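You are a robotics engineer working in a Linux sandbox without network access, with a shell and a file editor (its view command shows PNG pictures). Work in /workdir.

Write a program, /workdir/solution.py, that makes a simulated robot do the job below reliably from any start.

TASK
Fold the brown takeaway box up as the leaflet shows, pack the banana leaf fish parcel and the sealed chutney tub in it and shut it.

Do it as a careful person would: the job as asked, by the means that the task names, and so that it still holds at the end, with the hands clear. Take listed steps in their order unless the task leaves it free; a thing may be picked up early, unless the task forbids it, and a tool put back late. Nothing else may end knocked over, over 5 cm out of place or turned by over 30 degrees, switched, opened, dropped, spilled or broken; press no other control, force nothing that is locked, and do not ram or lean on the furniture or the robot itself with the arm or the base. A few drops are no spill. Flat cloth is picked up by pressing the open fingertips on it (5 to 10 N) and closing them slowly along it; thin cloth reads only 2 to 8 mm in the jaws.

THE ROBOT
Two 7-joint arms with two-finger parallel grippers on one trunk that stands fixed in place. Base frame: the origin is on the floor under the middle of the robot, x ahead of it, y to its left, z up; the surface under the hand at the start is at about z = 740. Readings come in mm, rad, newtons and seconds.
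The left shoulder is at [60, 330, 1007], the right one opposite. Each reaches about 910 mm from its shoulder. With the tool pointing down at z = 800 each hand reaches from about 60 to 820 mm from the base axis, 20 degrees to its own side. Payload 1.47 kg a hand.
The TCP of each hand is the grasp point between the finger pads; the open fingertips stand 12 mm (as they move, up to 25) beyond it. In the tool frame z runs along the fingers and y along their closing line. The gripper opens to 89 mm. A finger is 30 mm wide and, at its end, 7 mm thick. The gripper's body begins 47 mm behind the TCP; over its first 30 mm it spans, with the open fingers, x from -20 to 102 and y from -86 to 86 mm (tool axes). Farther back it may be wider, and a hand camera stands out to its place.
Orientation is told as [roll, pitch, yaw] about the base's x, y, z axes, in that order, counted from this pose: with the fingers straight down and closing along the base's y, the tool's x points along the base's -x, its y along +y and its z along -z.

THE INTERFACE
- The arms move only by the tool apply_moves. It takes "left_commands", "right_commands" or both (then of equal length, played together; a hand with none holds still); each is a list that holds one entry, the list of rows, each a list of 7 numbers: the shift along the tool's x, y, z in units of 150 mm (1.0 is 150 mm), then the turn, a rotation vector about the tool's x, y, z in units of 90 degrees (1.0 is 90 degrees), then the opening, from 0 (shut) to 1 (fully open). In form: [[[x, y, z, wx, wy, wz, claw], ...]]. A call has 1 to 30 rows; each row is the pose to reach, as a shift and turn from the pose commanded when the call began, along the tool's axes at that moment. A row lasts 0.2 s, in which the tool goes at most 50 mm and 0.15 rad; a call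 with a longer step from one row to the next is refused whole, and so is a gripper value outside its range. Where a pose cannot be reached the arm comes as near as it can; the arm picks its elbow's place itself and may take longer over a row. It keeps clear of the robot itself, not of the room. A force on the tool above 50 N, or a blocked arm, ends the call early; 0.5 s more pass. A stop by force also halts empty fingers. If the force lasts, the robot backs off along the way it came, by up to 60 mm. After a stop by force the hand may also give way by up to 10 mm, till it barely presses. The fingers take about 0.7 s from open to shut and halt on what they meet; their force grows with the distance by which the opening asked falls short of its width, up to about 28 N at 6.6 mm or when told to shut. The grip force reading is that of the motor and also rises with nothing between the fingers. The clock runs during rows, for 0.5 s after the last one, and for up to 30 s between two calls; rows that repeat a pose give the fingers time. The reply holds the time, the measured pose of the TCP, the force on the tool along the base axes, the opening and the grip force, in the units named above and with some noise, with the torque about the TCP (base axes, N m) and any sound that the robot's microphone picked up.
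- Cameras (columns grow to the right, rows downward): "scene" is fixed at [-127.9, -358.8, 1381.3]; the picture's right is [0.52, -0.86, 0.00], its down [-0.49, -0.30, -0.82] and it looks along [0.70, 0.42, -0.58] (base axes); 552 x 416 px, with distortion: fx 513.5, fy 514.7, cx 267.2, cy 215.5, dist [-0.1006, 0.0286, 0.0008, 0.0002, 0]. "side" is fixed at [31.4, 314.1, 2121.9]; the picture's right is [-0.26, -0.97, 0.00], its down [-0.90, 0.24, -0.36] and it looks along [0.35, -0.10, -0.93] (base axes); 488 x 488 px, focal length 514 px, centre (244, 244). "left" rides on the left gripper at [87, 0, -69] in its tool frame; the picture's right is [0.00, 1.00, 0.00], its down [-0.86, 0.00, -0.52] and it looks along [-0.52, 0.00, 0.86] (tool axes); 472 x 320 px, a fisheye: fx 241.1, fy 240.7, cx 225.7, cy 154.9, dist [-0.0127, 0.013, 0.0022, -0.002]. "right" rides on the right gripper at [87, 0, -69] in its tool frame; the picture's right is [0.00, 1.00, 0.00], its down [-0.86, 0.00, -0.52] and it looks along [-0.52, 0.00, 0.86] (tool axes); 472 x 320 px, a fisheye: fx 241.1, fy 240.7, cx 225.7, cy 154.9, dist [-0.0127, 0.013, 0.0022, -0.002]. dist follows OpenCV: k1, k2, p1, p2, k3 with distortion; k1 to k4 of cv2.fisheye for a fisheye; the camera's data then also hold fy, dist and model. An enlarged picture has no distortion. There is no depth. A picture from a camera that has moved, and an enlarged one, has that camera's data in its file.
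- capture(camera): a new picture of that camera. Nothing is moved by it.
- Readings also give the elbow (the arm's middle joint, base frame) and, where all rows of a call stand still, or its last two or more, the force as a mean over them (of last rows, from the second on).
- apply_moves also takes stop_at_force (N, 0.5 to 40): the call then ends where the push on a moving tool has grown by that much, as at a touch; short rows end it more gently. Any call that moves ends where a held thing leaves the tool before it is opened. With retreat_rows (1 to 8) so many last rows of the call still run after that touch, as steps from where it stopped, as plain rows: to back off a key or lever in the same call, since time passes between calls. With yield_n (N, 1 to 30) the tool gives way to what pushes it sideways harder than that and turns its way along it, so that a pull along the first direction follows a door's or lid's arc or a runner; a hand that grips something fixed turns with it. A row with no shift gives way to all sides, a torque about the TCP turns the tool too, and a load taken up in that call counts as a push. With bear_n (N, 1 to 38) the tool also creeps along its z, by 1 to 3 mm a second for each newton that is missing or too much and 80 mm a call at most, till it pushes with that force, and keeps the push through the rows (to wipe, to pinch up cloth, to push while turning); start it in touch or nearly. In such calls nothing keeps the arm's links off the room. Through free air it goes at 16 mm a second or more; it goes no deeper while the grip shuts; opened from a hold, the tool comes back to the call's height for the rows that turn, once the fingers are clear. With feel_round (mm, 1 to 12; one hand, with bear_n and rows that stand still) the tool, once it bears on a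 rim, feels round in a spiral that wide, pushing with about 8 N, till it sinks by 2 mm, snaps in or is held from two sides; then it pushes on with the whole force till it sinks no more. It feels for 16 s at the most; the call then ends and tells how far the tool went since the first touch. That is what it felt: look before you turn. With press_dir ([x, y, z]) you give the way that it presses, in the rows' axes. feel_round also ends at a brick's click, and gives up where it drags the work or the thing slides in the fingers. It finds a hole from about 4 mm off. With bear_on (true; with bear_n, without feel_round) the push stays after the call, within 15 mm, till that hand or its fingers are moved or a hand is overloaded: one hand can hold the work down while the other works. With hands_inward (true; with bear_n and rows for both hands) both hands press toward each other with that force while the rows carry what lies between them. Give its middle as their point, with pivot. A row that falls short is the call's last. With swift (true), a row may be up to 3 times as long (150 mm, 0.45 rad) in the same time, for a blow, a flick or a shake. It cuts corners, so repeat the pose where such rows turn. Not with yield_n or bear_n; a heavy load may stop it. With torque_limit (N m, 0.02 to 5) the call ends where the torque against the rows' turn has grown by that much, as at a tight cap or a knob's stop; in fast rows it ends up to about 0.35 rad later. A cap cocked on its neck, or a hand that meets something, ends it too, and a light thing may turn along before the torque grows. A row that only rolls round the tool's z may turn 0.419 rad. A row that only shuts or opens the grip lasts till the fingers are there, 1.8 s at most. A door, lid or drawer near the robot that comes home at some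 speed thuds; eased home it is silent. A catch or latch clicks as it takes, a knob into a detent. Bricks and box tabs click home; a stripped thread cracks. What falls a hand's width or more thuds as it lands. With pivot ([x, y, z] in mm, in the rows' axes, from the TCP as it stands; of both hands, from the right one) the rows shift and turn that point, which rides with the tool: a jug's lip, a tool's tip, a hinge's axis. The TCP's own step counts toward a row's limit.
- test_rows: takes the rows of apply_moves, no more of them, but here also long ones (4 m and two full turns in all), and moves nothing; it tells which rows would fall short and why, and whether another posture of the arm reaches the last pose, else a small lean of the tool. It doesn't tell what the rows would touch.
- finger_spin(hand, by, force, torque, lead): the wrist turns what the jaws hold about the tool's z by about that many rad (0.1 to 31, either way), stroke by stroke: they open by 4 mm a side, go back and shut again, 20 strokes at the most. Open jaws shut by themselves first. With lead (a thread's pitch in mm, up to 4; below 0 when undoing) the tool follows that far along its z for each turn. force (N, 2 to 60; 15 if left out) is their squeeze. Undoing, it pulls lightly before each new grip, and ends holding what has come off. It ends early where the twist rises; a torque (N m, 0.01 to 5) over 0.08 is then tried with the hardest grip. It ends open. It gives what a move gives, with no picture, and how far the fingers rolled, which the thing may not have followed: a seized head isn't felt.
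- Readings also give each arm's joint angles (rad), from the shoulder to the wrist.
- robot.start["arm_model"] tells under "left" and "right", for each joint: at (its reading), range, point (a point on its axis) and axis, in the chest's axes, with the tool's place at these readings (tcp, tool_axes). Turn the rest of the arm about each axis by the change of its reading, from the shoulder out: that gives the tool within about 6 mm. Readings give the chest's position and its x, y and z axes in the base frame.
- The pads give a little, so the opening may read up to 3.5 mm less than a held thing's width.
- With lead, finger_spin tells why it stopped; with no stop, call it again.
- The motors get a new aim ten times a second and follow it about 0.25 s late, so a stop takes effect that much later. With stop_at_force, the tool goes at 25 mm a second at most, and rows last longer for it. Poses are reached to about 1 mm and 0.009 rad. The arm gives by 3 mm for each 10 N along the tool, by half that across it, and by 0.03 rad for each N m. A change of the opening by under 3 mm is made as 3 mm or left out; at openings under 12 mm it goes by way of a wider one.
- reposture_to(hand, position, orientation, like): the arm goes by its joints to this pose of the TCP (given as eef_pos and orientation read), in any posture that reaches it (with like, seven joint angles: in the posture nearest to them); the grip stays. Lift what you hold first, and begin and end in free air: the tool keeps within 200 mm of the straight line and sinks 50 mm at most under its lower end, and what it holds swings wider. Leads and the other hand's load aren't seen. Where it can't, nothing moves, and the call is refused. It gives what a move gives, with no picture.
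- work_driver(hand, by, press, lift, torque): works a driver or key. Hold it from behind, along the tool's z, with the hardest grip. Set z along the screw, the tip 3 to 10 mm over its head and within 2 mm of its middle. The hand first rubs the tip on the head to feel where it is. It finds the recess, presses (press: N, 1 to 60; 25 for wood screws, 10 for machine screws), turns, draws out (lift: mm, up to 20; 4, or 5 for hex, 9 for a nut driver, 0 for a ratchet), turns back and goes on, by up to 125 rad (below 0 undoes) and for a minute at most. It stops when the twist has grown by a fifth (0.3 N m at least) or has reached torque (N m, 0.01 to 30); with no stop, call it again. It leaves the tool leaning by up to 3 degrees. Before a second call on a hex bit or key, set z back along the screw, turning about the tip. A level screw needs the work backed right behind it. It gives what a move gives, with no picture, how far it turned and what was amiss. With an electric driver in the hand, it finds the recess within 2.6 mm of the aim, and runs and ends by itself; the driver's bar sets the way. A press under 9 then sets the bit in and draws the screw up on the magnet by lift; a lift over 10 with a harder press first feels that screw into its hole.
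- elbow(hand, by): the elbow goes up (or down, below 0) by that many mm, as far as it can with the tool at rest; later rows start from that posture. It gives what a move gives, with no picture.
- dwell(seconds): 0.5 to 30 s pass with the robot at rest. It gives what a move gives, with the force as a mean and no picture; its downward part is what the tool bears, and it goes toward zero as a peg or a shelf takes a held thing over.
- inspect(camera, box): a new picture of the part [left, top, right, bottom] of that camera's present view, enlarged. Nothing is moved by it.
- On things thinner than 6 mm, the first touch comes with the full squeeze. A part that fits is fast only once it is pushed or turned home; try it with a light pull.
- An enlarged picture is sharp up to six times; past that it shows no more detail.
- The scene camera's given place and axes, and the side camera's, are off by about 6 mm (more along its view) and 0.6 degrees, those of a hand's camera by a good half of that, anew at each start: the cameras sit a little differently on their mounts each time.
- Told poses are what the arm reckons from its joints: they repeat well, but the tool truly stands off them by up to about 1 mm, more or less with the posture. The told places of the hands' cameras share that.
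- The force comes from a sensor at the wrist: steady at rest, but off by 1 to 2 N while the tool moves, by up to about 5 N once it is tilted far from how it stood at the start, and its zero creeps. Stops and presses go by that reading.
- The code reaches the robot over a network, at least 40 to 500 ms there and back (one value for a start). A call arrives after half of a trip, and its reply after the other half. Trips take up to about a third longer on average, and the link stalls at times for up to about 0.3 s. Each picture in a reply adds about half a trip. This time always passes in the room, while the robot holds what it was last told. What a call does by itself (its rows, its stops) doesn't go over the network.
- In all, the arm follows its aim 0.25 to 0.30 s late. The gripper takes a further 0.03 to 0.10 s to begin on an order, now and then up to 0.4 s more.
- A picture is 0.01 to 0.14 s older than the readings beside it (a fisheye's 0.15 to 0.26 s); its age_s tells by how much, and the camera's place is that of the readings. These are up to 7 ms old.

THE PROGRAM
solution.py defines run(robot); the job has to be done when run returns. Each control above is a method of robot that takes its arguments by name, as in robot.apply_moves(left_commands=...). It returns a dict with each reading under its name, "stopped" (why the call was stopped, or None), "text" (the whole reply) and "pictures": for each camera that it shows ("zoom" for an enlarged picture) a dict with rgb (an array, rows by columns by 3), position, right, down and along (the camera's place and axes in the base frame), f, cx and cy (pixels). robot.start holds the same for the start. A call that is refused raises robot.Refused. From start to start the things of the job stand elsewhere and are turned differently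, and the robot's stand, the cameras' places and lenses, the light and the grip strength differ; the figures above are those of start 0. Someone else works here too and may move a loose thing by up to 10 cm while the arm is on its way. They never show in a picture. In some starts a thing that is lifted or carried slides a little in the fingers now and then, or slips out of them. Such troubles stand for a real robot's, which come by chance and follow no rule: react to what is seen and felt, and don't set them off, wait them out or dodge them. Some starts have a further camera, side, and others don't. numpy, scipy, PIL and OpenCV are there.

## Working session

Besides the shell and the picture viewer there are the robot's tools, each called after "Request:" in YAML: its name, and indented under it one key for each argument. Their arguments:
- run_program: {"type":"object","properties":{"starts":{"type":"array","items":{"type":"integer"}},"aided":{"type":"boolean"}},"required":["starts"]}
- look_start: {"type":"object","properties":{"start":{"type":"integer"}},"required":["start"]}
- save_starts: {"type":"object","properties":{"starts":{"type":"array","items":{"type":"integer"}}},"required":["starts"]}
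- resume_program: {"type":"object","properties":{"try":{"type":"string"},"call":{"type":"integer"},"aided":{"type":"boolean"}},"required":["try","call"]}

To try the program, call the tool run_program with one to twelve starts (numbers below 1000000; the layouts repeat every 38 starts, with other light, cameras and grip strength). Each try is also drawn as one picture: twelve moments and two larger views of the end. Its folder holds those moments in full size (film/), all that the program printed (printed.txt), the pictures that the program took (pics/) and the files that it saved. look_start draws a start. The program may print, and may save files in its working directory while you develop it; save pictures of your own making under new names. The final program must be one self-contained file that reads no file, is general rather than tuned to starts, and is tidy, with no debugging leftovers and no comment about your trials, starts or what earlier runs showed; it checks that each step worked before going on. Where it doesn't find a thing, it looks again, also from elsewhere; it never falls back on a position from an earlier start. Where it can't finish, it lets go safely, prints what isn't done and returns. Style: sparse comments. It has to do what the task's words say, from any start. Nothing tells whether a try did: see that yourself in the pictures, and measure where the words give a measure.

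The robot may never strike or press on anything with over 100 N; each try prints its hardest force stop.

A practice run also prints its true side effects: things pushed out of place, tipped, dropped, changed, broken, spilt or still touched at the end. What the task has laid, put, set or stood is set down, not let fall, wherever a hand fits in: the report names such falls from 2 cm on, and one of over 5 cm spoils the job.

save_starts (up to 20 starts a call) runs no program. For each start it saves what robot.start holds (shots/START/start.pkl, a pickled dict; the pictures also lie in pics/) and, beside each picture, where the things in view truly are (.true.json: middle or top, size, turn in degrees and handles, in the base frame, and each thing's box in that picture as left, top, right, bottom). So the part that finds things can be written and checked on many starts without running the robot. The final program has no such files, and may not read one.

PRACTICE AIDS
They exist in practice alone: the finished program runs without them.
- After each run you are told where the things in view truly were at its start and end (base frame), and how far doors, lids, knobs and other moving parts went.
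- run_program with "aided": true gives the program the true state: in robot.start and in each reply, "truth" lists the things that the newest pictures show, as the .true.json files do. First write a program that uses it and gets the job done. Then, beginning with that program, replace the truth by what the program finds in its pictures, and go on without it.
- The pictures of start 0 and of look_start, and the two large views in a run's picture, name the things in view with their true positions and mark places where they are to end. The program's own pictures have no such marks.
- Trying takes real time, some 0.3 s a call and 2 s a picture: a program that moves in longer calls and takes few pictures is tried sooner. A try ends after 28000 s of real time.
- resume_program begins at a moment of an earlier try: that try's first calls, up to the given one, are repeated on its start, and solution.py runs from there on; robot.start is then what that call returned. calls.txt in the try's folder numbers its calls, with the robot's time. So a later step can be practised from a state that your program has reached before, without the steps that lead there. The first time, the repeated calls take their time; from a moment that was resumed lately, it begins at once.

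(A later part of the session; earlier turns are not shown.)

View /workdir/pics/m0.png

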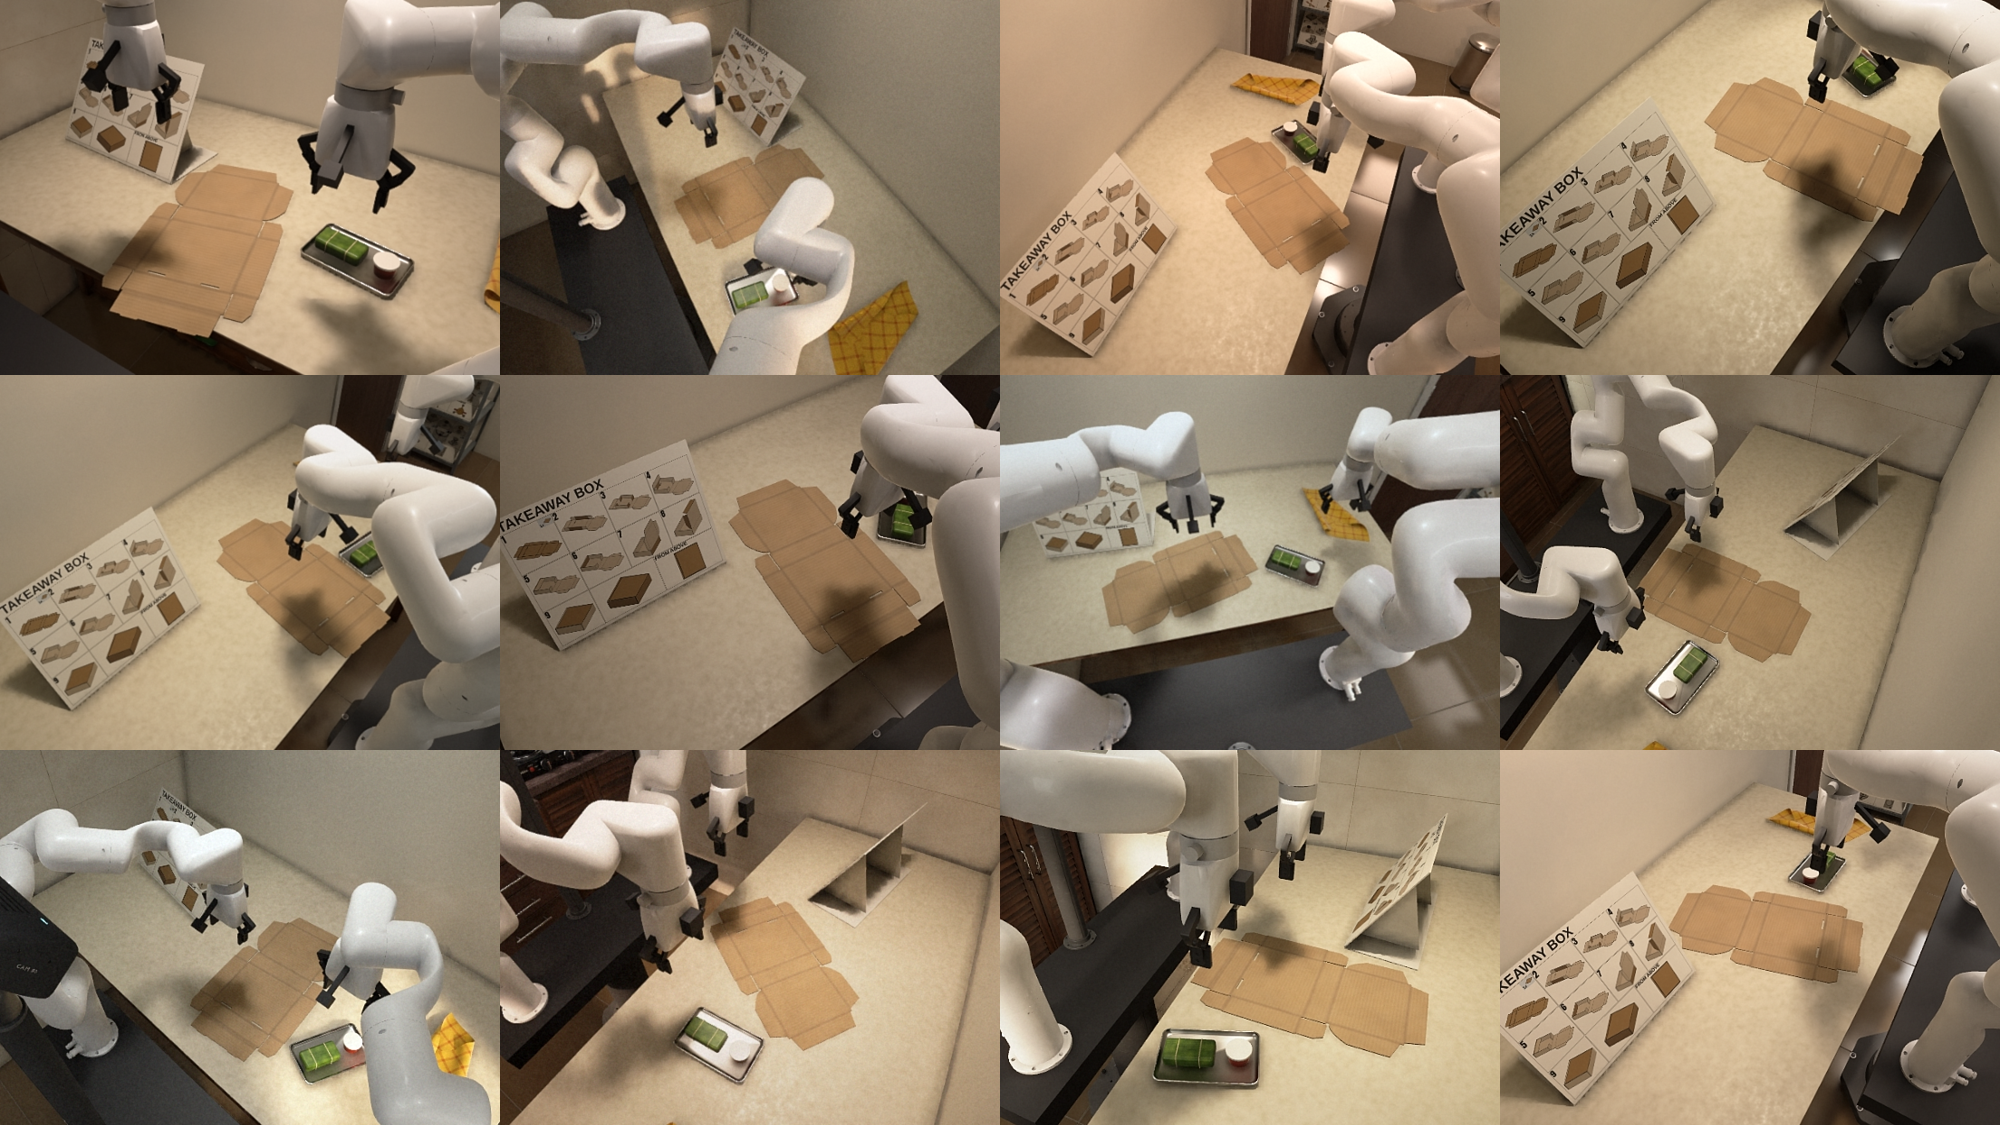

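```bash
cd /workdir; cat > solution.py <<'E'
def run(robot):
    r=robot.inspect(camera='scene', box=[0,70,260,310])
    print(r['text'])
    print({k:(v if k!='rgb' else v.shape) for k,v in r['pictures']['zoom'].items()})
    robot.inspect(camera='scene', box=[0,130,130,230])
    robot.inspect(camera='scene', box=[110,80,240,180])
    robot.inspect(camera='scene', box=[20,190,150,300])
    robot.inspect(camera='scene', box=[120,140,250,250])
    robot.inspect(camera='scene', box=[240,100,480,330])
    print(robot.start.keys())
    print(robot.start.get('truth'))
    print(dir(robot))
E
```

```text
(no output)
```

Request:
run_program:
  starts: [5]
  aided: true

```text
start 5: the program ran to its end; ended at 4 s after 6 calls; force stops 0; side effects: none; picture: runs/003_start5/film.png
truly, at the start (base frame, mm): brown takeaway box middle [488.0, 107.0, 741.0], turned -96.0 degrees; banana leaf fish parcel middle [517.0, -146.0, 758.0], turned 40.0 degrees; brown takeaway box inside top [489.0, 107.0, 743.0], turned -96.0 degrees; sealed chutney tub middle [579.0, -220.0, 760.0], turned 40.0 degrees; brown takeaway box front wall middle [377.0, 119.0, 741.0], turned to -0.0 degrees (shut 90.0, open 0.0); brown takeaway box wall top middle [348.0, 122.0, 741.0], turned to -0.0 degrees (shut 90.0, open 0.0); brown takeaway box left side middle [501.0, 231.0, 741.0], turned to 0.0 degrees (shut 90.0, open 0.0); brown takeaway box inner wall middle [321.0, 125.0, 741.0], turned to -0.0 degrees (shut 90.0, open 0.0); brown takeaway box left front ear middle [389.0, 242.0, 741.0], turned to -0.0 degrees (shut 90.0, open 0.0); brown takeaway box right side middle [475.0, -16.0, 741.0], turned to 0.0 degrees (shut 90.0, open 0.0); brown takeaway box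 right front ear middle [363.0, -4.0, 741.0], turned to -0.0 degrees (shut 90.0, open 0.0); brown takeaway box back wall middle [599.0, 96.0, 741.0], turned to -0.0 degrees (shut 90.0, open 0.0); small steel tray middle [540.0, -174.0, 746.0], turned 40.0 degrees; brown takeaway box left back ear middle [611.0, 219.0, 741.0], turned to 0.0 degrees (shut 90.0, open 0.0); brown takeaway box right back ear middle [586.0, -27.0, 741.0], turned to 0.0 degrees (shut 90.0, open 0.0); brown takeaway box lid middle [705.0, 85.0, 741.0], turned to 0.0 degrees (shut 90.0, open 0.0)
truly, at the end (base frame, mm): brown takeaway box middle [488.0, 107.0, 741.0], turned -96.0 degrees; banana leaf fish parcel middle [517.0, -146.0, 758.0], turned 40.0 degrees; brown takeaway box inside top [489.0, 107.0, 743.0], turned -96.0 degrees; sealed chutney tub middle [579.0, -220.0, 760.0], turned 40.0 degrees; brown takeaway box front wall middle [377.0, 119.0, 741.0], turned to -0.0 degrees (shut 90.0, open 0.0); brown takeaway box wall top middle [348.0, 122.0, 741.0], turned to -0.0 degrees (shut 90.0, open 0.0); brown takeaway box left side middle [501.0, 231.0, 741.0], turned to 0.0 degrees (shut 90.0, open 0.0); brown takeaway box inner wall middle [321.0, 125.0, 741.0], turned to -0.0 degrees (shut 90.0, open 0.0); brown takeaway box left front ear middle [389.0, 242.0, 741.0], turned to -0.0 degrees (shut 90.0, open 0.0); brown takeaway box right side middle [475.0, -16.0, 741.0], turned to 0.0 degrees (shut 90.0, open 0.0); brown takeaway box right front ear middle [363.0, -4.0, 741.0], turned to -0.0 degrees (shut 90.0, open 0.0); brown takeaway box back wall middle [599.0, 96.0, 741.0], turned to -0.0 degrees (shut 90.0, open 0.0); small steel tray middle [540.0, -174.0, 746.0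], turned 40.0 degrees; brown takeaway box left back ear middle [611.0, 219.0, 741.0], turned to 0.0 degrees (shut 90.0, open 0.0); brown takeaway box right back ear middle [586.0, -27.0, 741.0], turned to 0.0 degrees (shut 90.0, open 0.0); brown takeaway box lid middle [705.0, 85.0, 741.0], turned to 0.0 degrees (shut 90.0, open 0.0)
truly, parts that move: brown takeaway box front wall turns from 90 (shut) to 0 (open) degrees: -0 at the start, -0 to -0 on the way, -0 at the end; brown takeaway box wall top turns from 90 (shut) to 0 (open) degrees: -0 at the start, -0 to -0 on the way, -0 at the end; brown takeaway box left side turns from 90 (shut) to 0 (open) degrees: 0 at the start, 0 to 0 on the way, 0 at the end; brown takeaway box inner wall turns from 90 (shut) to 0 (open) degrees: -0 at the start, -0 to -0 on the way, -0 at the end; brown takeaway box left front ear turns from 90 (shut) to 0 (open) degrees: -0 at the start, -0 to -0 on the way, -0 at the end; brown takeaway box right side turns from 90 (shut) to 0 (open) degrees: 0 at the start, 0 to 0 on the way, 0 at the end; brown takeaway box right front ear turns from 90 (shut) to 0 (open) degrees: -0 at the start, -0 to -0 on the way, -0 at the end; brown takeaway box back wall turns from 90 (shut) to 0 (open) degrees: -0 at the start, -0 to -0 on the way, -0 at the end
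': 'brown takeaway box left side', 'centre': [501.0, 231.0, 741.0], 'moves': 'turns', 'axis': [0.99, -0.1, 0.0], 'pivot': [498.0, 206.0, 741.0], 'now': 0.0, 'shut_open': [90.0, 0.0]}, {'name': 'brown takeaway box inner wall', 'centre': [321.0, 125.0, 741.0], 'handles': [[304.0, 126.0, 741.0]], 'moves': 'turns', 'axis': [0.1, 0.99, 0.0], 'pivot': [345.0, 122.0, 741.0], 'now': -0.0, 'shut_open': [90.0, 0.0]}, {'name': 'brown takeaway box left front ear', 'centre': [389.0, 242.0, 741.0], 'handles': [[365.0, 235.0, 741.0]], 'moves': 'turns', 'axis': [0.1, 0.99, 0.0], 'pivot': [418.0, 240.0, 741.0], 'now': -0.0, 'shut_open': [90.0, 0.0]}, {'name': 'brown takeaway box right side', 'centre': [475.0, -16.0, 741.0], 'moves': 'turns', 'axis': [-0.99, 0.1, 0.0], 'pivot': [478.0, 9.0, 741.0], 'now': 0.0, 'shut_open': [90.0, 0.0]}, {'name': 'brown takeaway box right front ear', 'centre': [363.0, -4.0, 741.0], 'handles': [[341.0, 2.0, 741.0]], 'moves': 'turns', 'axis': [0.1, 0.99, 0.0], 'pivot': [392.0, -8.0, 741.0], 'now': -0.0, 'shut_open': [90.0, 0.0]}, {'name': 'brown takeaway box back wall', 'centre': [599.0, 96.0, 741.0], 'moves': 'turns', 'axis': [-0.1, -0.99, 0.0], 'pivot': [574.0, 98.0, 741.0], 'now': -0.0, 'shut_open': [90.0, 0.0]}, {'name': 'small steel tray', 'centre': [540.0, -174.0, 746.0], 'size': [125.0, 200.0, 13.0], 'yaw': 40.0, 'tilt': 0, 'foot_top_z': [740.0, 753.0]}, {'name': 'brown takeaway box left back ear', 'centre': [611.0, 219.0, 741.0], 'handles': [[631.0, 207.0, 741.0]], 'moves': 'turns', 'axis': [-0.1, -0.99, 0.0], 'pivot': [583.0, 223.0, 741.0], 'now': 0.0, 'shut_open': [90.0, 0.0]}, {'name': 'brown takeaway box right back ear', 'centre': [586.0, -27.0, 741.0], 'handles': [[607.0, -25.0, 741.0]], 'moves': 'turns', 'axis': [-0.1, -0.99, 0.0], 'pivot': [558.0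, -25.0, 741.0], 'now': 0.0, 'shut_open': [90.0, 0.0]}, {'name': 'brown takeaway box lid', 'centre': [705.0, 85.0, 741.0], 'moves': 'turns', 'axis': [-0.1, -0.99, 0.0], 'pivot': [624.0, 93.0, 741.0], 'now': 0.0, 'shut_open': [90.0, 0.0]}]
['Refused', '__class__', '__delattr__', '__dict__', '__dir__', '__doc__', '__eq__', '__firstlineno__', '__format__', '__ge__', '__getattr__', '__getattribute__', '__getstate__', '__gt__', '__hash__', '__init__', '__init_subclass__', '__le__', '__lt__', '__module__', '__ne__', '__new__', '__reduce__', '__reduce_ex__', '__repr__', '__setattr__', '__sizeof__', '__static_attributes__', '__str__', '__subclasshook__', '__weakref__', '_answer', '_n', 'start']
```

```bash
cd /workdir; ls -R runs/003_start5; cat runs/003_start5/calls.txt; head -c 1500 runs/003_start5/printed.txt; python3 -c "
from PIL import Image
import glob
for f in sorted(glob.glob('runs/003_start5/pics/*.png')): print(f,Image.open(f).size)"
```

```text
runs/003_start5:
calls.txt
film
film.png
pics
printed.txt
solution.py

runs/003_start5/film:
00_0s.png
01_0s.png
02_0s.png
03_0s.png
04_0s.png
05_0s.png
06_4s.png
07_4s.png
08_4s.png
09_4s.png
10_4s.png
11_4s.png

runs/003_start5/pics:
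000_left.json
000_left.png
000_right.json
000_right.png
000_scene.json
000_scene.png
000_side.json
000_side.png
001_zoom.json
001_zoom.png
002_zoom.json
002_zoom.png
003_zoom.json
003_zoom.png
004_zoom.json
004_zoom.png
005_zoom.json
005_zoom.png
006_zoom.json
006_zoom.png
1 0.2 s inspect
2 0.9 s inspect
3 1.5 s inspect
4 2.2 s inspect
5 2.8 s inspect
6 3.5 s inspect
1.68 times; it has an f, cx and cy of its own
{'position': array([ 114.9,  650.9, 1615.2]), 'right': array([-0.5767, -0.817 ,  0.    ]), 'down': array([-0.6599,  0.4658, -0.5896]), 'along': array([ 0.4817, -0.34  , -0.8077]), 'f': 852.1, 'cx': 509.1, 'cy': 253.6, 'age_s': 0.12, 'rgb': (417, 552, 3)}
dict_keys(['stopped', 'text', 'time', 'left_eef_pos', 'left_orientation', 'left_ft_force', 'left_wrist_torque', 'left_width', 'left_grip_force', 'left_joint angles', 'left_elbow', 'right_eef_pos', 'right_orientation', 'right_ft_force', 'right_wrist_torque', 'right_width', 'right_grip_force', 'right_joint angles', 'right_elbow', 'chest position', 'chest axes', 'truth', 'pictures', 'arm_model'])
[{'name': 'brown takeaway box', 'centre': [488.0, 107.0, 741.0], 'size': [198.0, 173.0, 3.0], 'yaw': -96.0, 'tilt': 0, 'foot_top_z': [740.0, 743.0]}, {'name': 'banana leaf fish parcel', 'centre': [517.0, -146.0, 758.0], 'size': [52.0, 100.0, 28.0], 'yaw': 40.0, 'tilt': 0, 'foot_top_z': [744.0, 772.0]}, {'name': 'brown takeaway box inside', 'top': [489.0, 107.0, 743.0], 'size': [171.0, 136.0], 'yaw': -96.0}, {'name': 'sealed chutney tub', 'centre': [579.0, -220.0, 760.0], 'size': [51.0, 51.0, 32.0], 'yaw': 40.0, 'tilt': 0, 'foot_top_z': [744.0, 776.0]}, {'name': 'brown takeaway box front wall', 'centre': [377.0, 119.0, 741.0], 'moves': 'turns', 'axis': [0.1, 0.99, 0.0], 'pivot': [402.0, 116.0, 741.0], 'now': -0.0, 'shut_open':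 [90.0, 0.0]}, {'name': 'brown takeaway box wall top', 'centre': [3runs/003_start5/pics/000_left.png (472, 320)
runs/003_start5/pics/000_right.png (472, 320)
runs/003_start5/pics/000_scene.png (552, 416)
runs/003_start5/pics/000_side.png (488, 488)
runs/003_start5/pics/001_zoom.png (552, 417)
runs/003_start5/pics/002_zoom.png (552, 417)
runs/003_start5/pics/003_zoom.png (552, 417)
runs/003_start5/pics/004_zoom.png (552, 417)
runs/003_start5/pics/005_zoom.png (552, 417)
runs/003_start5/pics/006_zoom.png (552, 417)
```

```bash
cd /workdir; cat > mont.py <<'E'
import sys
from PIL import Image, ImageDraw
def mont(files,out,cols=3,w=None,label=True):
    ims=[Image.open(f).convert('RGB') for f in files]
    W=w or ims[0].size[0]; H=int(W*ims[0].size[1]/ims[0].size[0])
    rows=(len(ims)+cols-1)//cols
    M=Image.new('RGB',(cols*W,rows*H))
    for j,i in enumerate(ims):
        s=min(W/i.size[0],H/i.size[1])
        i=i.resize((int(i.size[0]*s),int(i.size[1]*s)),Image.LANCZOS)
        if label: ImageDraw.Draw(i).text((3,3),files[j].split('/')[-1],fill=(255,255,0))
        M.paste(i,((j%cols)*W,(j//cols)*H))
    M.save(out)
if __name__=='__main__':
    mont(sys.argv[4:],sys.argv[1],int(sys.argv[2]),int(sys.argv[3]))
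E
python3 mont.py pics/a.png 2 900 runs/003_start5/pics/00[2-5]_zoom.png
```

```text
(no output)
```

View /workdir/pics/a.png

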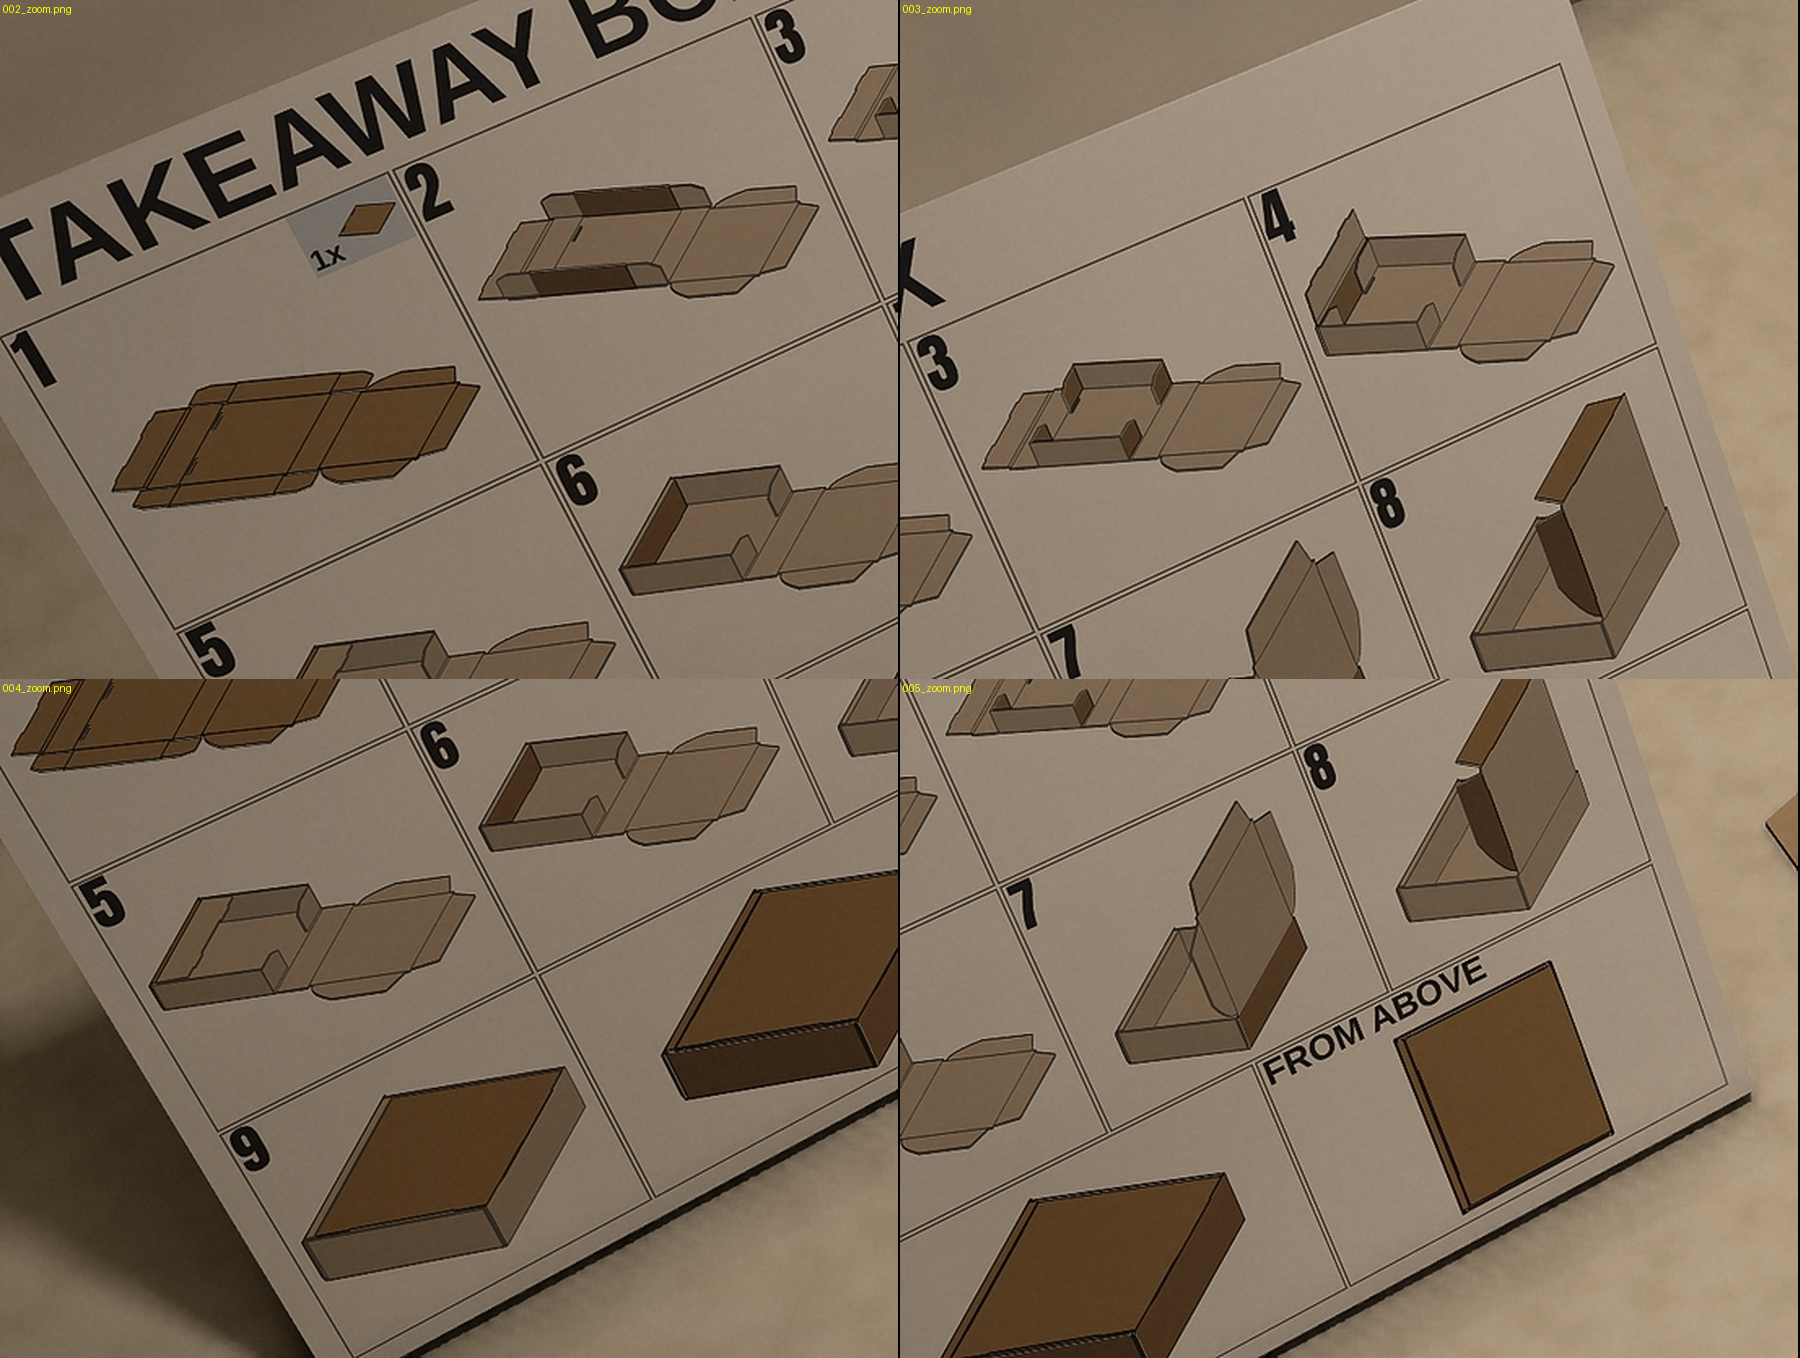

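View /workdir/runs/003_start5/pics/006_zoom.png

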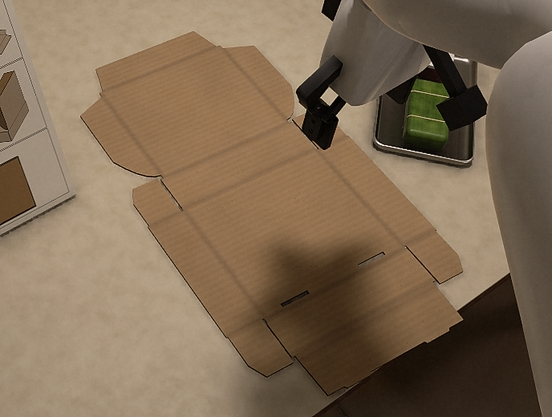

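```bash
cd /workdir; cat > geo.py <<'E'
import json,pickle,collections
import numpy as np
acc=collections.defaultdict(list)
for s in range(38):
    T={}
    for c in ['scene','left','side','right']:
        try: d=json.load(open(f'shots/{s}/pics/000_{c}.true.json'))
        except: continue
        for t in d['things']: T.setdefault(t['name'],t)
    b=T['brown takeaway box']
    # refine yaw from parts
    f=np.array(T['brown takeaway box front wall']['centre']) if 'brown takeaway box front wall' in T else None
    a=np.radians(b['yaw']); R=np.array([[np.cos(a),-np.sin(a),0],[np.sin(a),np.cos(a),0],[0,0,1]]); c=np.array(b['centre'])
    for n,t in T.items():
        if 'pivot' in t:
            acc[n].append(np.r_[R.T@(np.array(t['centre'])-c),R.T@(np.array(t['pivot'])-c),R.T@np.array(t['axis']),R.T@(np.array(t.get('handles',[t['centre']])[0])-c),t['shut_open']])
        elif 'top' in t: acc[n].append(np.r_[R.T@(np.array(t['top'])-c)])
np.set_printoptions(precision=1,suppress=True,linewidth=200)
for n,v in acc.items(): print(n[19:].ljust(18),len(v),np.mean(v,0), np.std(v,0).max().round(1))
E
python3 geo.py
```

```text
inside             38 [0.  1.7 2. ] 0.5
right side         38 [124.2   0.1   0.   99.    0.1   0.    0.   -1.    0.  124.2   0.1   0.   90.    0. ] 0.7
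right front ear    33 [ 124.  -112.4    0.   124.8  -83.1    0.    -1.    -0.     0.   119.7 -135.     0.    90.     0. ] 1.0
left side          37 [-124.2   -0.     0.   -99.1   -0.1    0.    -0.     1.     0.  -124.2   -0.     0.    90.     0. ] 0.7
left back ear      35 [-124.   111.1    0.  -124.8   83.1    0.     1.     0.     0.  -114.   132.6    0.    90.     0. ] 0.7
left front ear     37 [-124.  -112.5    0.  -124.8  -83.3    0.    -1.    -0.     0.  -113.9 -135.3    0.    90.     0. ] 0.9
right back ear     36 [123.9 111.3   0.  124.7  83.3   0.    1.    0.    0.  119.6 132.8   0.   90.    0. ] 0.8
back wall          38 [ -0.2 111.8   0.   -0.   86.6   0.    1.    0.    0.   -0.2 111.8   0.   90.    0. ] 0.6
front wall         38 [   0.  -111.9    0.     0.1  -86.6    0.    -1.    -0.     0.     0.  -111.9    0.    90.     0. ] 0.8
wall top           37 [   0.  -140.2    0.     0.1 -136.6    0.    -1.    -0.     0.     0.  -140.2    0.    90.     0. ] 0.9
inner wall         34 [   0.  -168.     0.     0.  -143.4    0.    -1.    -0.     0.     0.  -184.8    0.    90.     0. ] 1.1
left lid wing      16 [-113.9  221.5    0.   -94.4  218.5    0.    -0.     1.     0.  -128.4  233.2    0.    90.     0. ] 1.2
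right lid wing     14 [113.6 221.7   0.   94.3 218.3   0.    0.   -1.    0.  128.2 233.2   0.   90.    0. ] 1.4
lid                16 [ -0.2 218.3   0.   -0.2 136.6   0.    1.    0.    0.   -0.2 218.3   0.   90.    0. ] 1.1
lid flap           1 [ -0.2 320.9   0.   -0.1 299.5   0.    1.    0.    0.   -0.7 334.    0.   90.    0. ] 0.0
```

View /workdir/pics/m12.png

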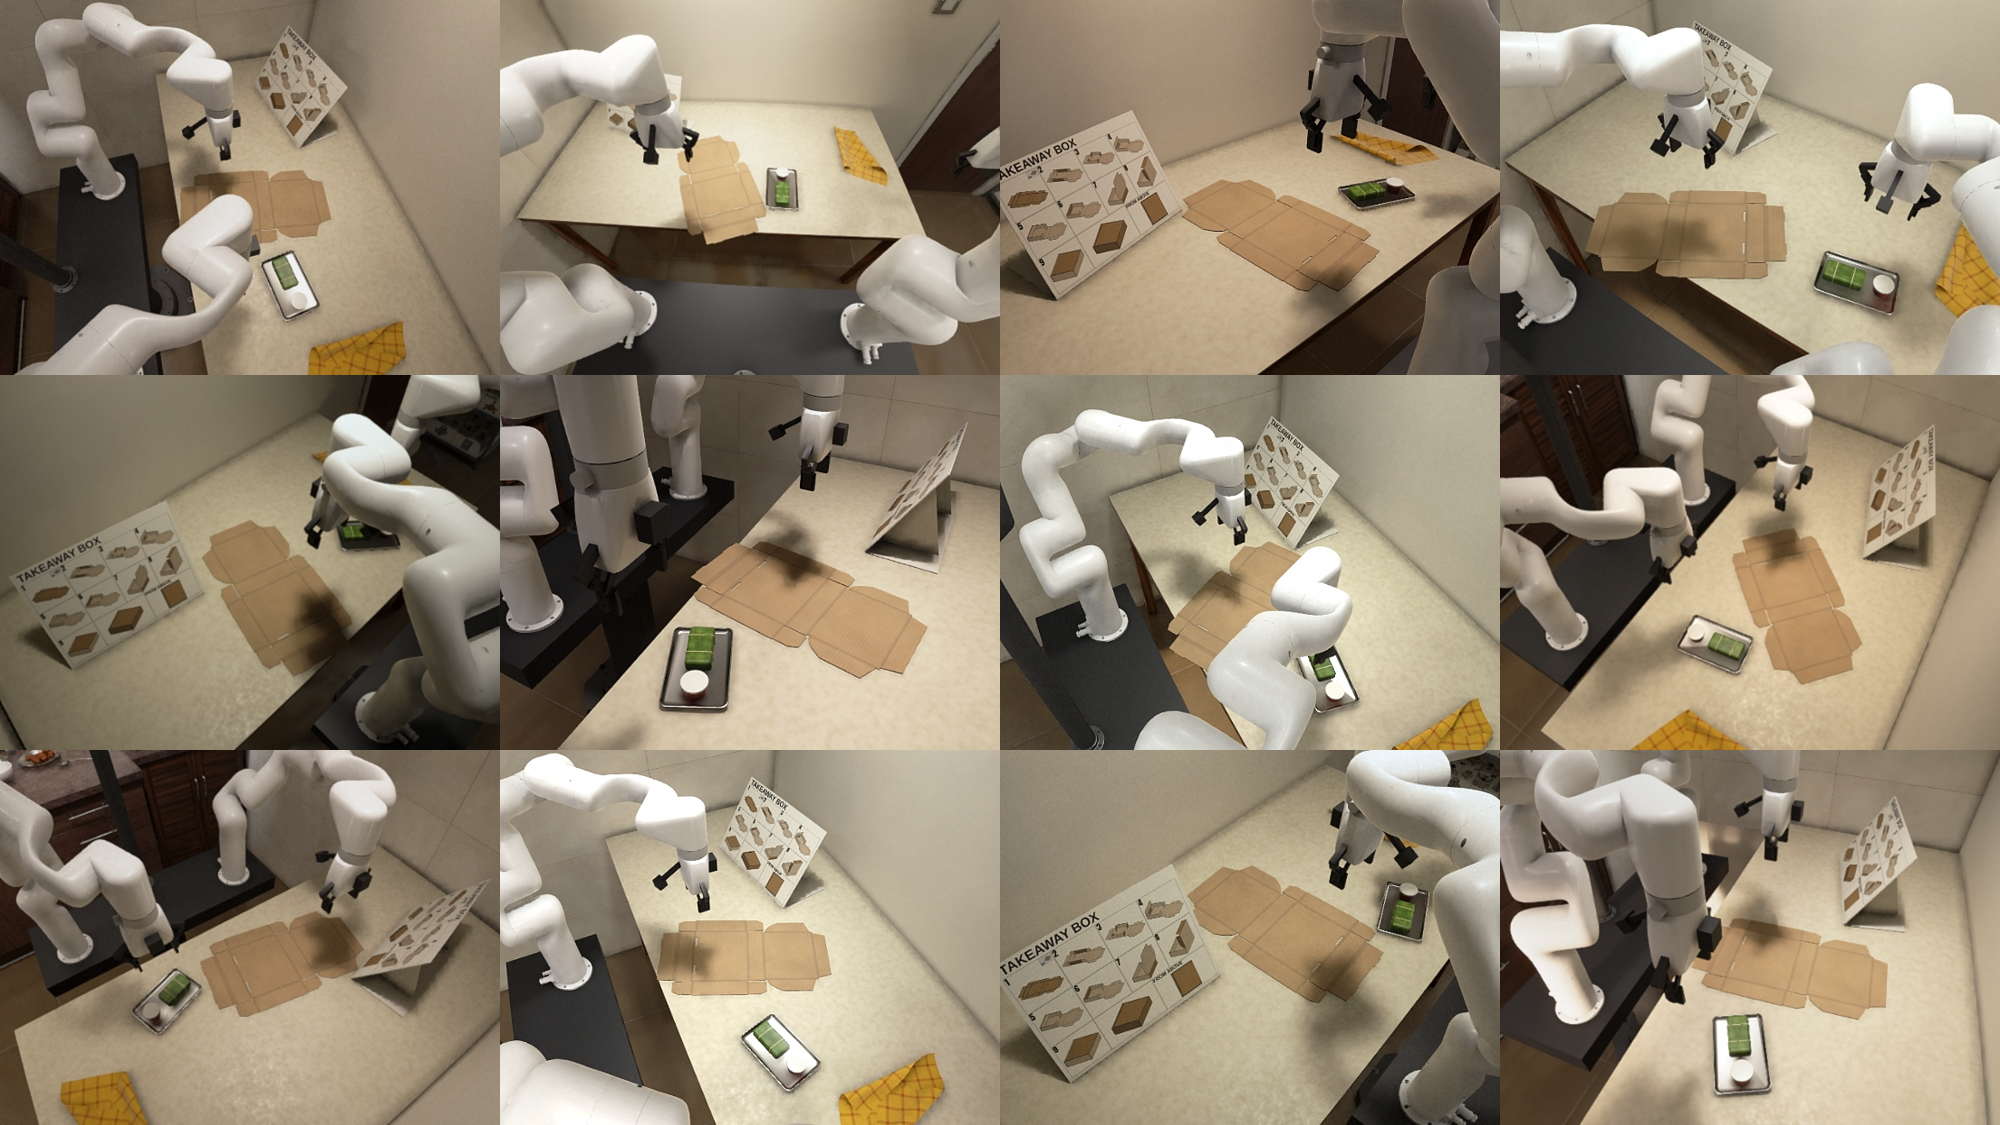

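View /workdir/pics/m24.png

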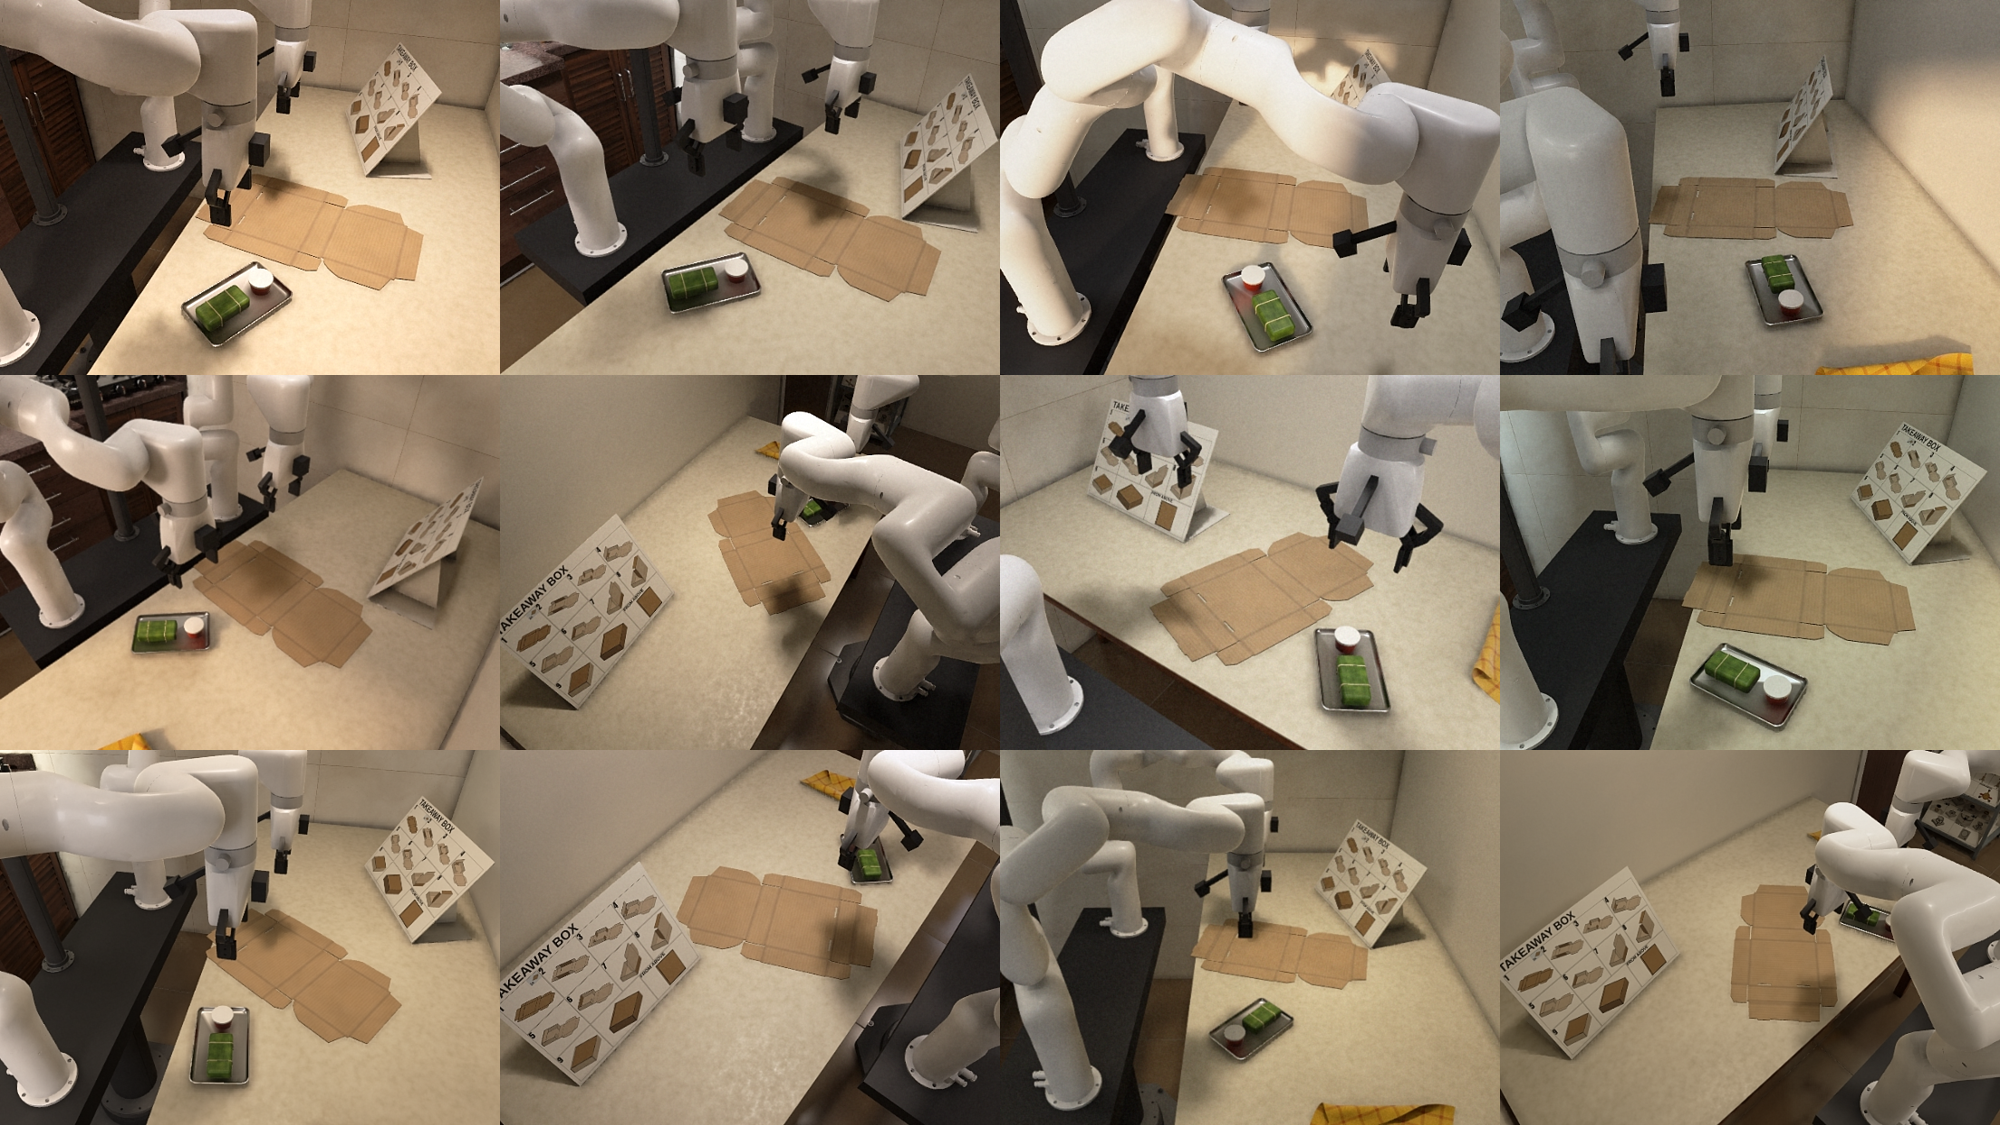

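```bash
mkdir -p /workdir/dev && cd /workdir/dev && cat > lib0.py <<'E'
import numpy as np, cv2, time
from scipy.spatial.transform import Rotation as Rot
np.set_printoptions(precision=1,suppress=True,linewidth=200)
R0=np.diag([-1.,1.,-1.])
def rv(v): return Rot.from_rotvec(v).as_matrix()
def rx(d): return rv([np.radians(d),0,0])
def ry(d): return rv([0,np.radians(d),0])
def rz(d): return rv([0,0,np.radians(d)])
def logr(R): return Rot.from_matrix(R).as_rotvec()
def A(*v): return np.array(v,float)
class Bot:
    def __init__(s,robot):
        s.r=robot; s.last=robot.start; s.cmd={}; s.grip={}
        s.truth={}
        s.note(robot.start)
        for h in ('left','right'):
            s.sync(h); s.grip[h]=min(1.,s.last[h+'_width']/88.8)
    def note(s,r):
        if 'left_eef_pos' in r: s.last=r
        for t in r.get('truth') or []: s.truth[t['name'].replace('brown takeaway box ','')]=t
        return r
    def pose(s,h): return np.array(s.last[h+'_eef_pos']),Rot.from_euler('xyz',s.last[h+'_orientation']).as_matrix()@R0
    def force(s,h): return np.array(s.last[h+'_ft_force'])
    def sync(s,h): s.cmd[h]=s.pose(h)
    def path(s,h,wps,step,astep):
        p,R=s.cmd[h]; g=s.grip[h]; out=[]
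        for w in wps:
            q=p if w[0] is None else np.array(w[0],float); Q=R if len(w)<2 or w[1] is None else w[1]; k=g if len(w)<3 or w[2] is None else w[2]
            d=logr(R.T@Q); n=max(1,int(np.ceil(max(np.linalg.norm(q-p)/step,np.linalg.norm(d)/astep)-1e-9)))
            for i in range(1,n+1): out.append((p+(q-p)*i/n,R@rv(d*i/n),k))
            p,R,g=q,Q,k
        return out
    def go(s,left=None,right=None,step=40,astep=0.13,**kw):
        P={h:s.path(h,w,step,astep) for h,w in (('left',left),('right',right)) if w}
        n=max(map(len,P.values()))
        for h in P: P[h]+= [P[h][-1]]*(n-len(P[h]))
        for i in range(0,n,30):
            a={}
            for h in P:
                p,R=s.cmd[h]
                a[h+'_commands']=[[[*map(float,R.T@(q-p)/150),*map(float,logr(R.T@Q)/(np.pi/2)),float(g)] for q,Q,g in P[h][i:i+30]]]
            r=s.note(s.r.apply_moves(**a,**kw))
            for h in P:
                q,Q,g=P[h][i:i+30][-1]; s.cmd[h]=(q,Q); s.grip[h]=g
            if r['stopped'] or 'bear_n' in kw:
                for h in P: s.sync(h)
            if r['stopped']: break
        return r
    def show(s,tag=''):
        r=s.last
        print(tag,'t=%.0f'%r['time'],*[f"| {h[0]} {s.pose(h)[0]} F{s.force(h)} w{r[h+'_width']}" for h in ('left','right')],r['stopped'] or '')
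    def angles(s,cam='scene'):
        r=s.note(s.r.capture(camera=cam)); s.pang(r); return r
    def pang(s,r):
        T={t['name'].replace('brown takeaway box ',''):t for t in r.get('truth') or []}
        b=T.get('brown takeaway box')
        print('   ',b and (b['centre'],b['yaw'],b['tilt']),{''.join(w[0] for w in n.split()).upper():int(t['now']) for n,t in T.items() if 'now' in t})
    def zoom(s,cam,p,half=60):
        c=s.r.start['pictures'][cam] if cam in('scene','side') and cam in s.r.start['pictures'] else s.cams[cam]
        d=np.array(p)-c['position']; z=d@c['along']; u=c['cx']+c['f']*(d@c['right'])/z; v=c['cy']+c['f']*(d@c['down'])/z
        k=half*c['f']/z
        H,W=c['rgb'].shape[:2]
        return s.note(s.r.inspect(camera=cam,box=[int(max(0,u-k)),int(max(0,v-k*.75)),int(min(W,u+k)),int(min(H,v+k*.75))]))
    def box_truth(s):
        b=s.truth['brown takeaway box']; s.c=A(b['centre'][0],b['centre'][1],740); s.B=rz(b['yaw']); s.yaw=b['yaw']
    def W(s,x,y,z): return s.c+s.B@A(x,y,z)
E
cat > build.sh <<'E'
#!/bin/bash
cd /workdir/dev; cat "$@" > ../solution.py
E
chmod +x build.sh
cat > e1.py <<'E'
def run(robot):
    b=Bot(robot); b.box_truth(); W=b.W
    D=rz(b.yaw+90)@R0
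    r=b.go(left=[(W(-50,0,60),D,0)],right=[(W(175,40,60),D,0)])
    print(r['text']); print(list(r['pictures']))
    t=time.time()
    r=b.go(left=[(W(-50,0,10),D,0)],stop_at_force=5); print(r['text'],time.time()-t)
    b.note(robot.dwell(seconds=0.5)); b.show()
    r=b.go(right=[(W(175,40,10),D,0)],stop_at_force=3); b.show()
    b.note(robot.dwell(seconds=0.5)); b.show()
    b.zoom('scene',W(160,40,20),60)
    p=b.cmd['right'][0]
    for dz in (0,-1,-2,-1,0,1,2,3):
        b.go(right=[(p+A(0,0,dz),)]*3); b.show(dz)
    r=b.go(left=[(None,)]*3,bear_n=15,bear_on=True); print(r['text'])
    robot.capture(camera='left'); robot.capture(camera='right')
    b.zoom('scene',W(60,20,100),200)
E
./build.sh lib0.py e1.py
```

```text
(no output)
```

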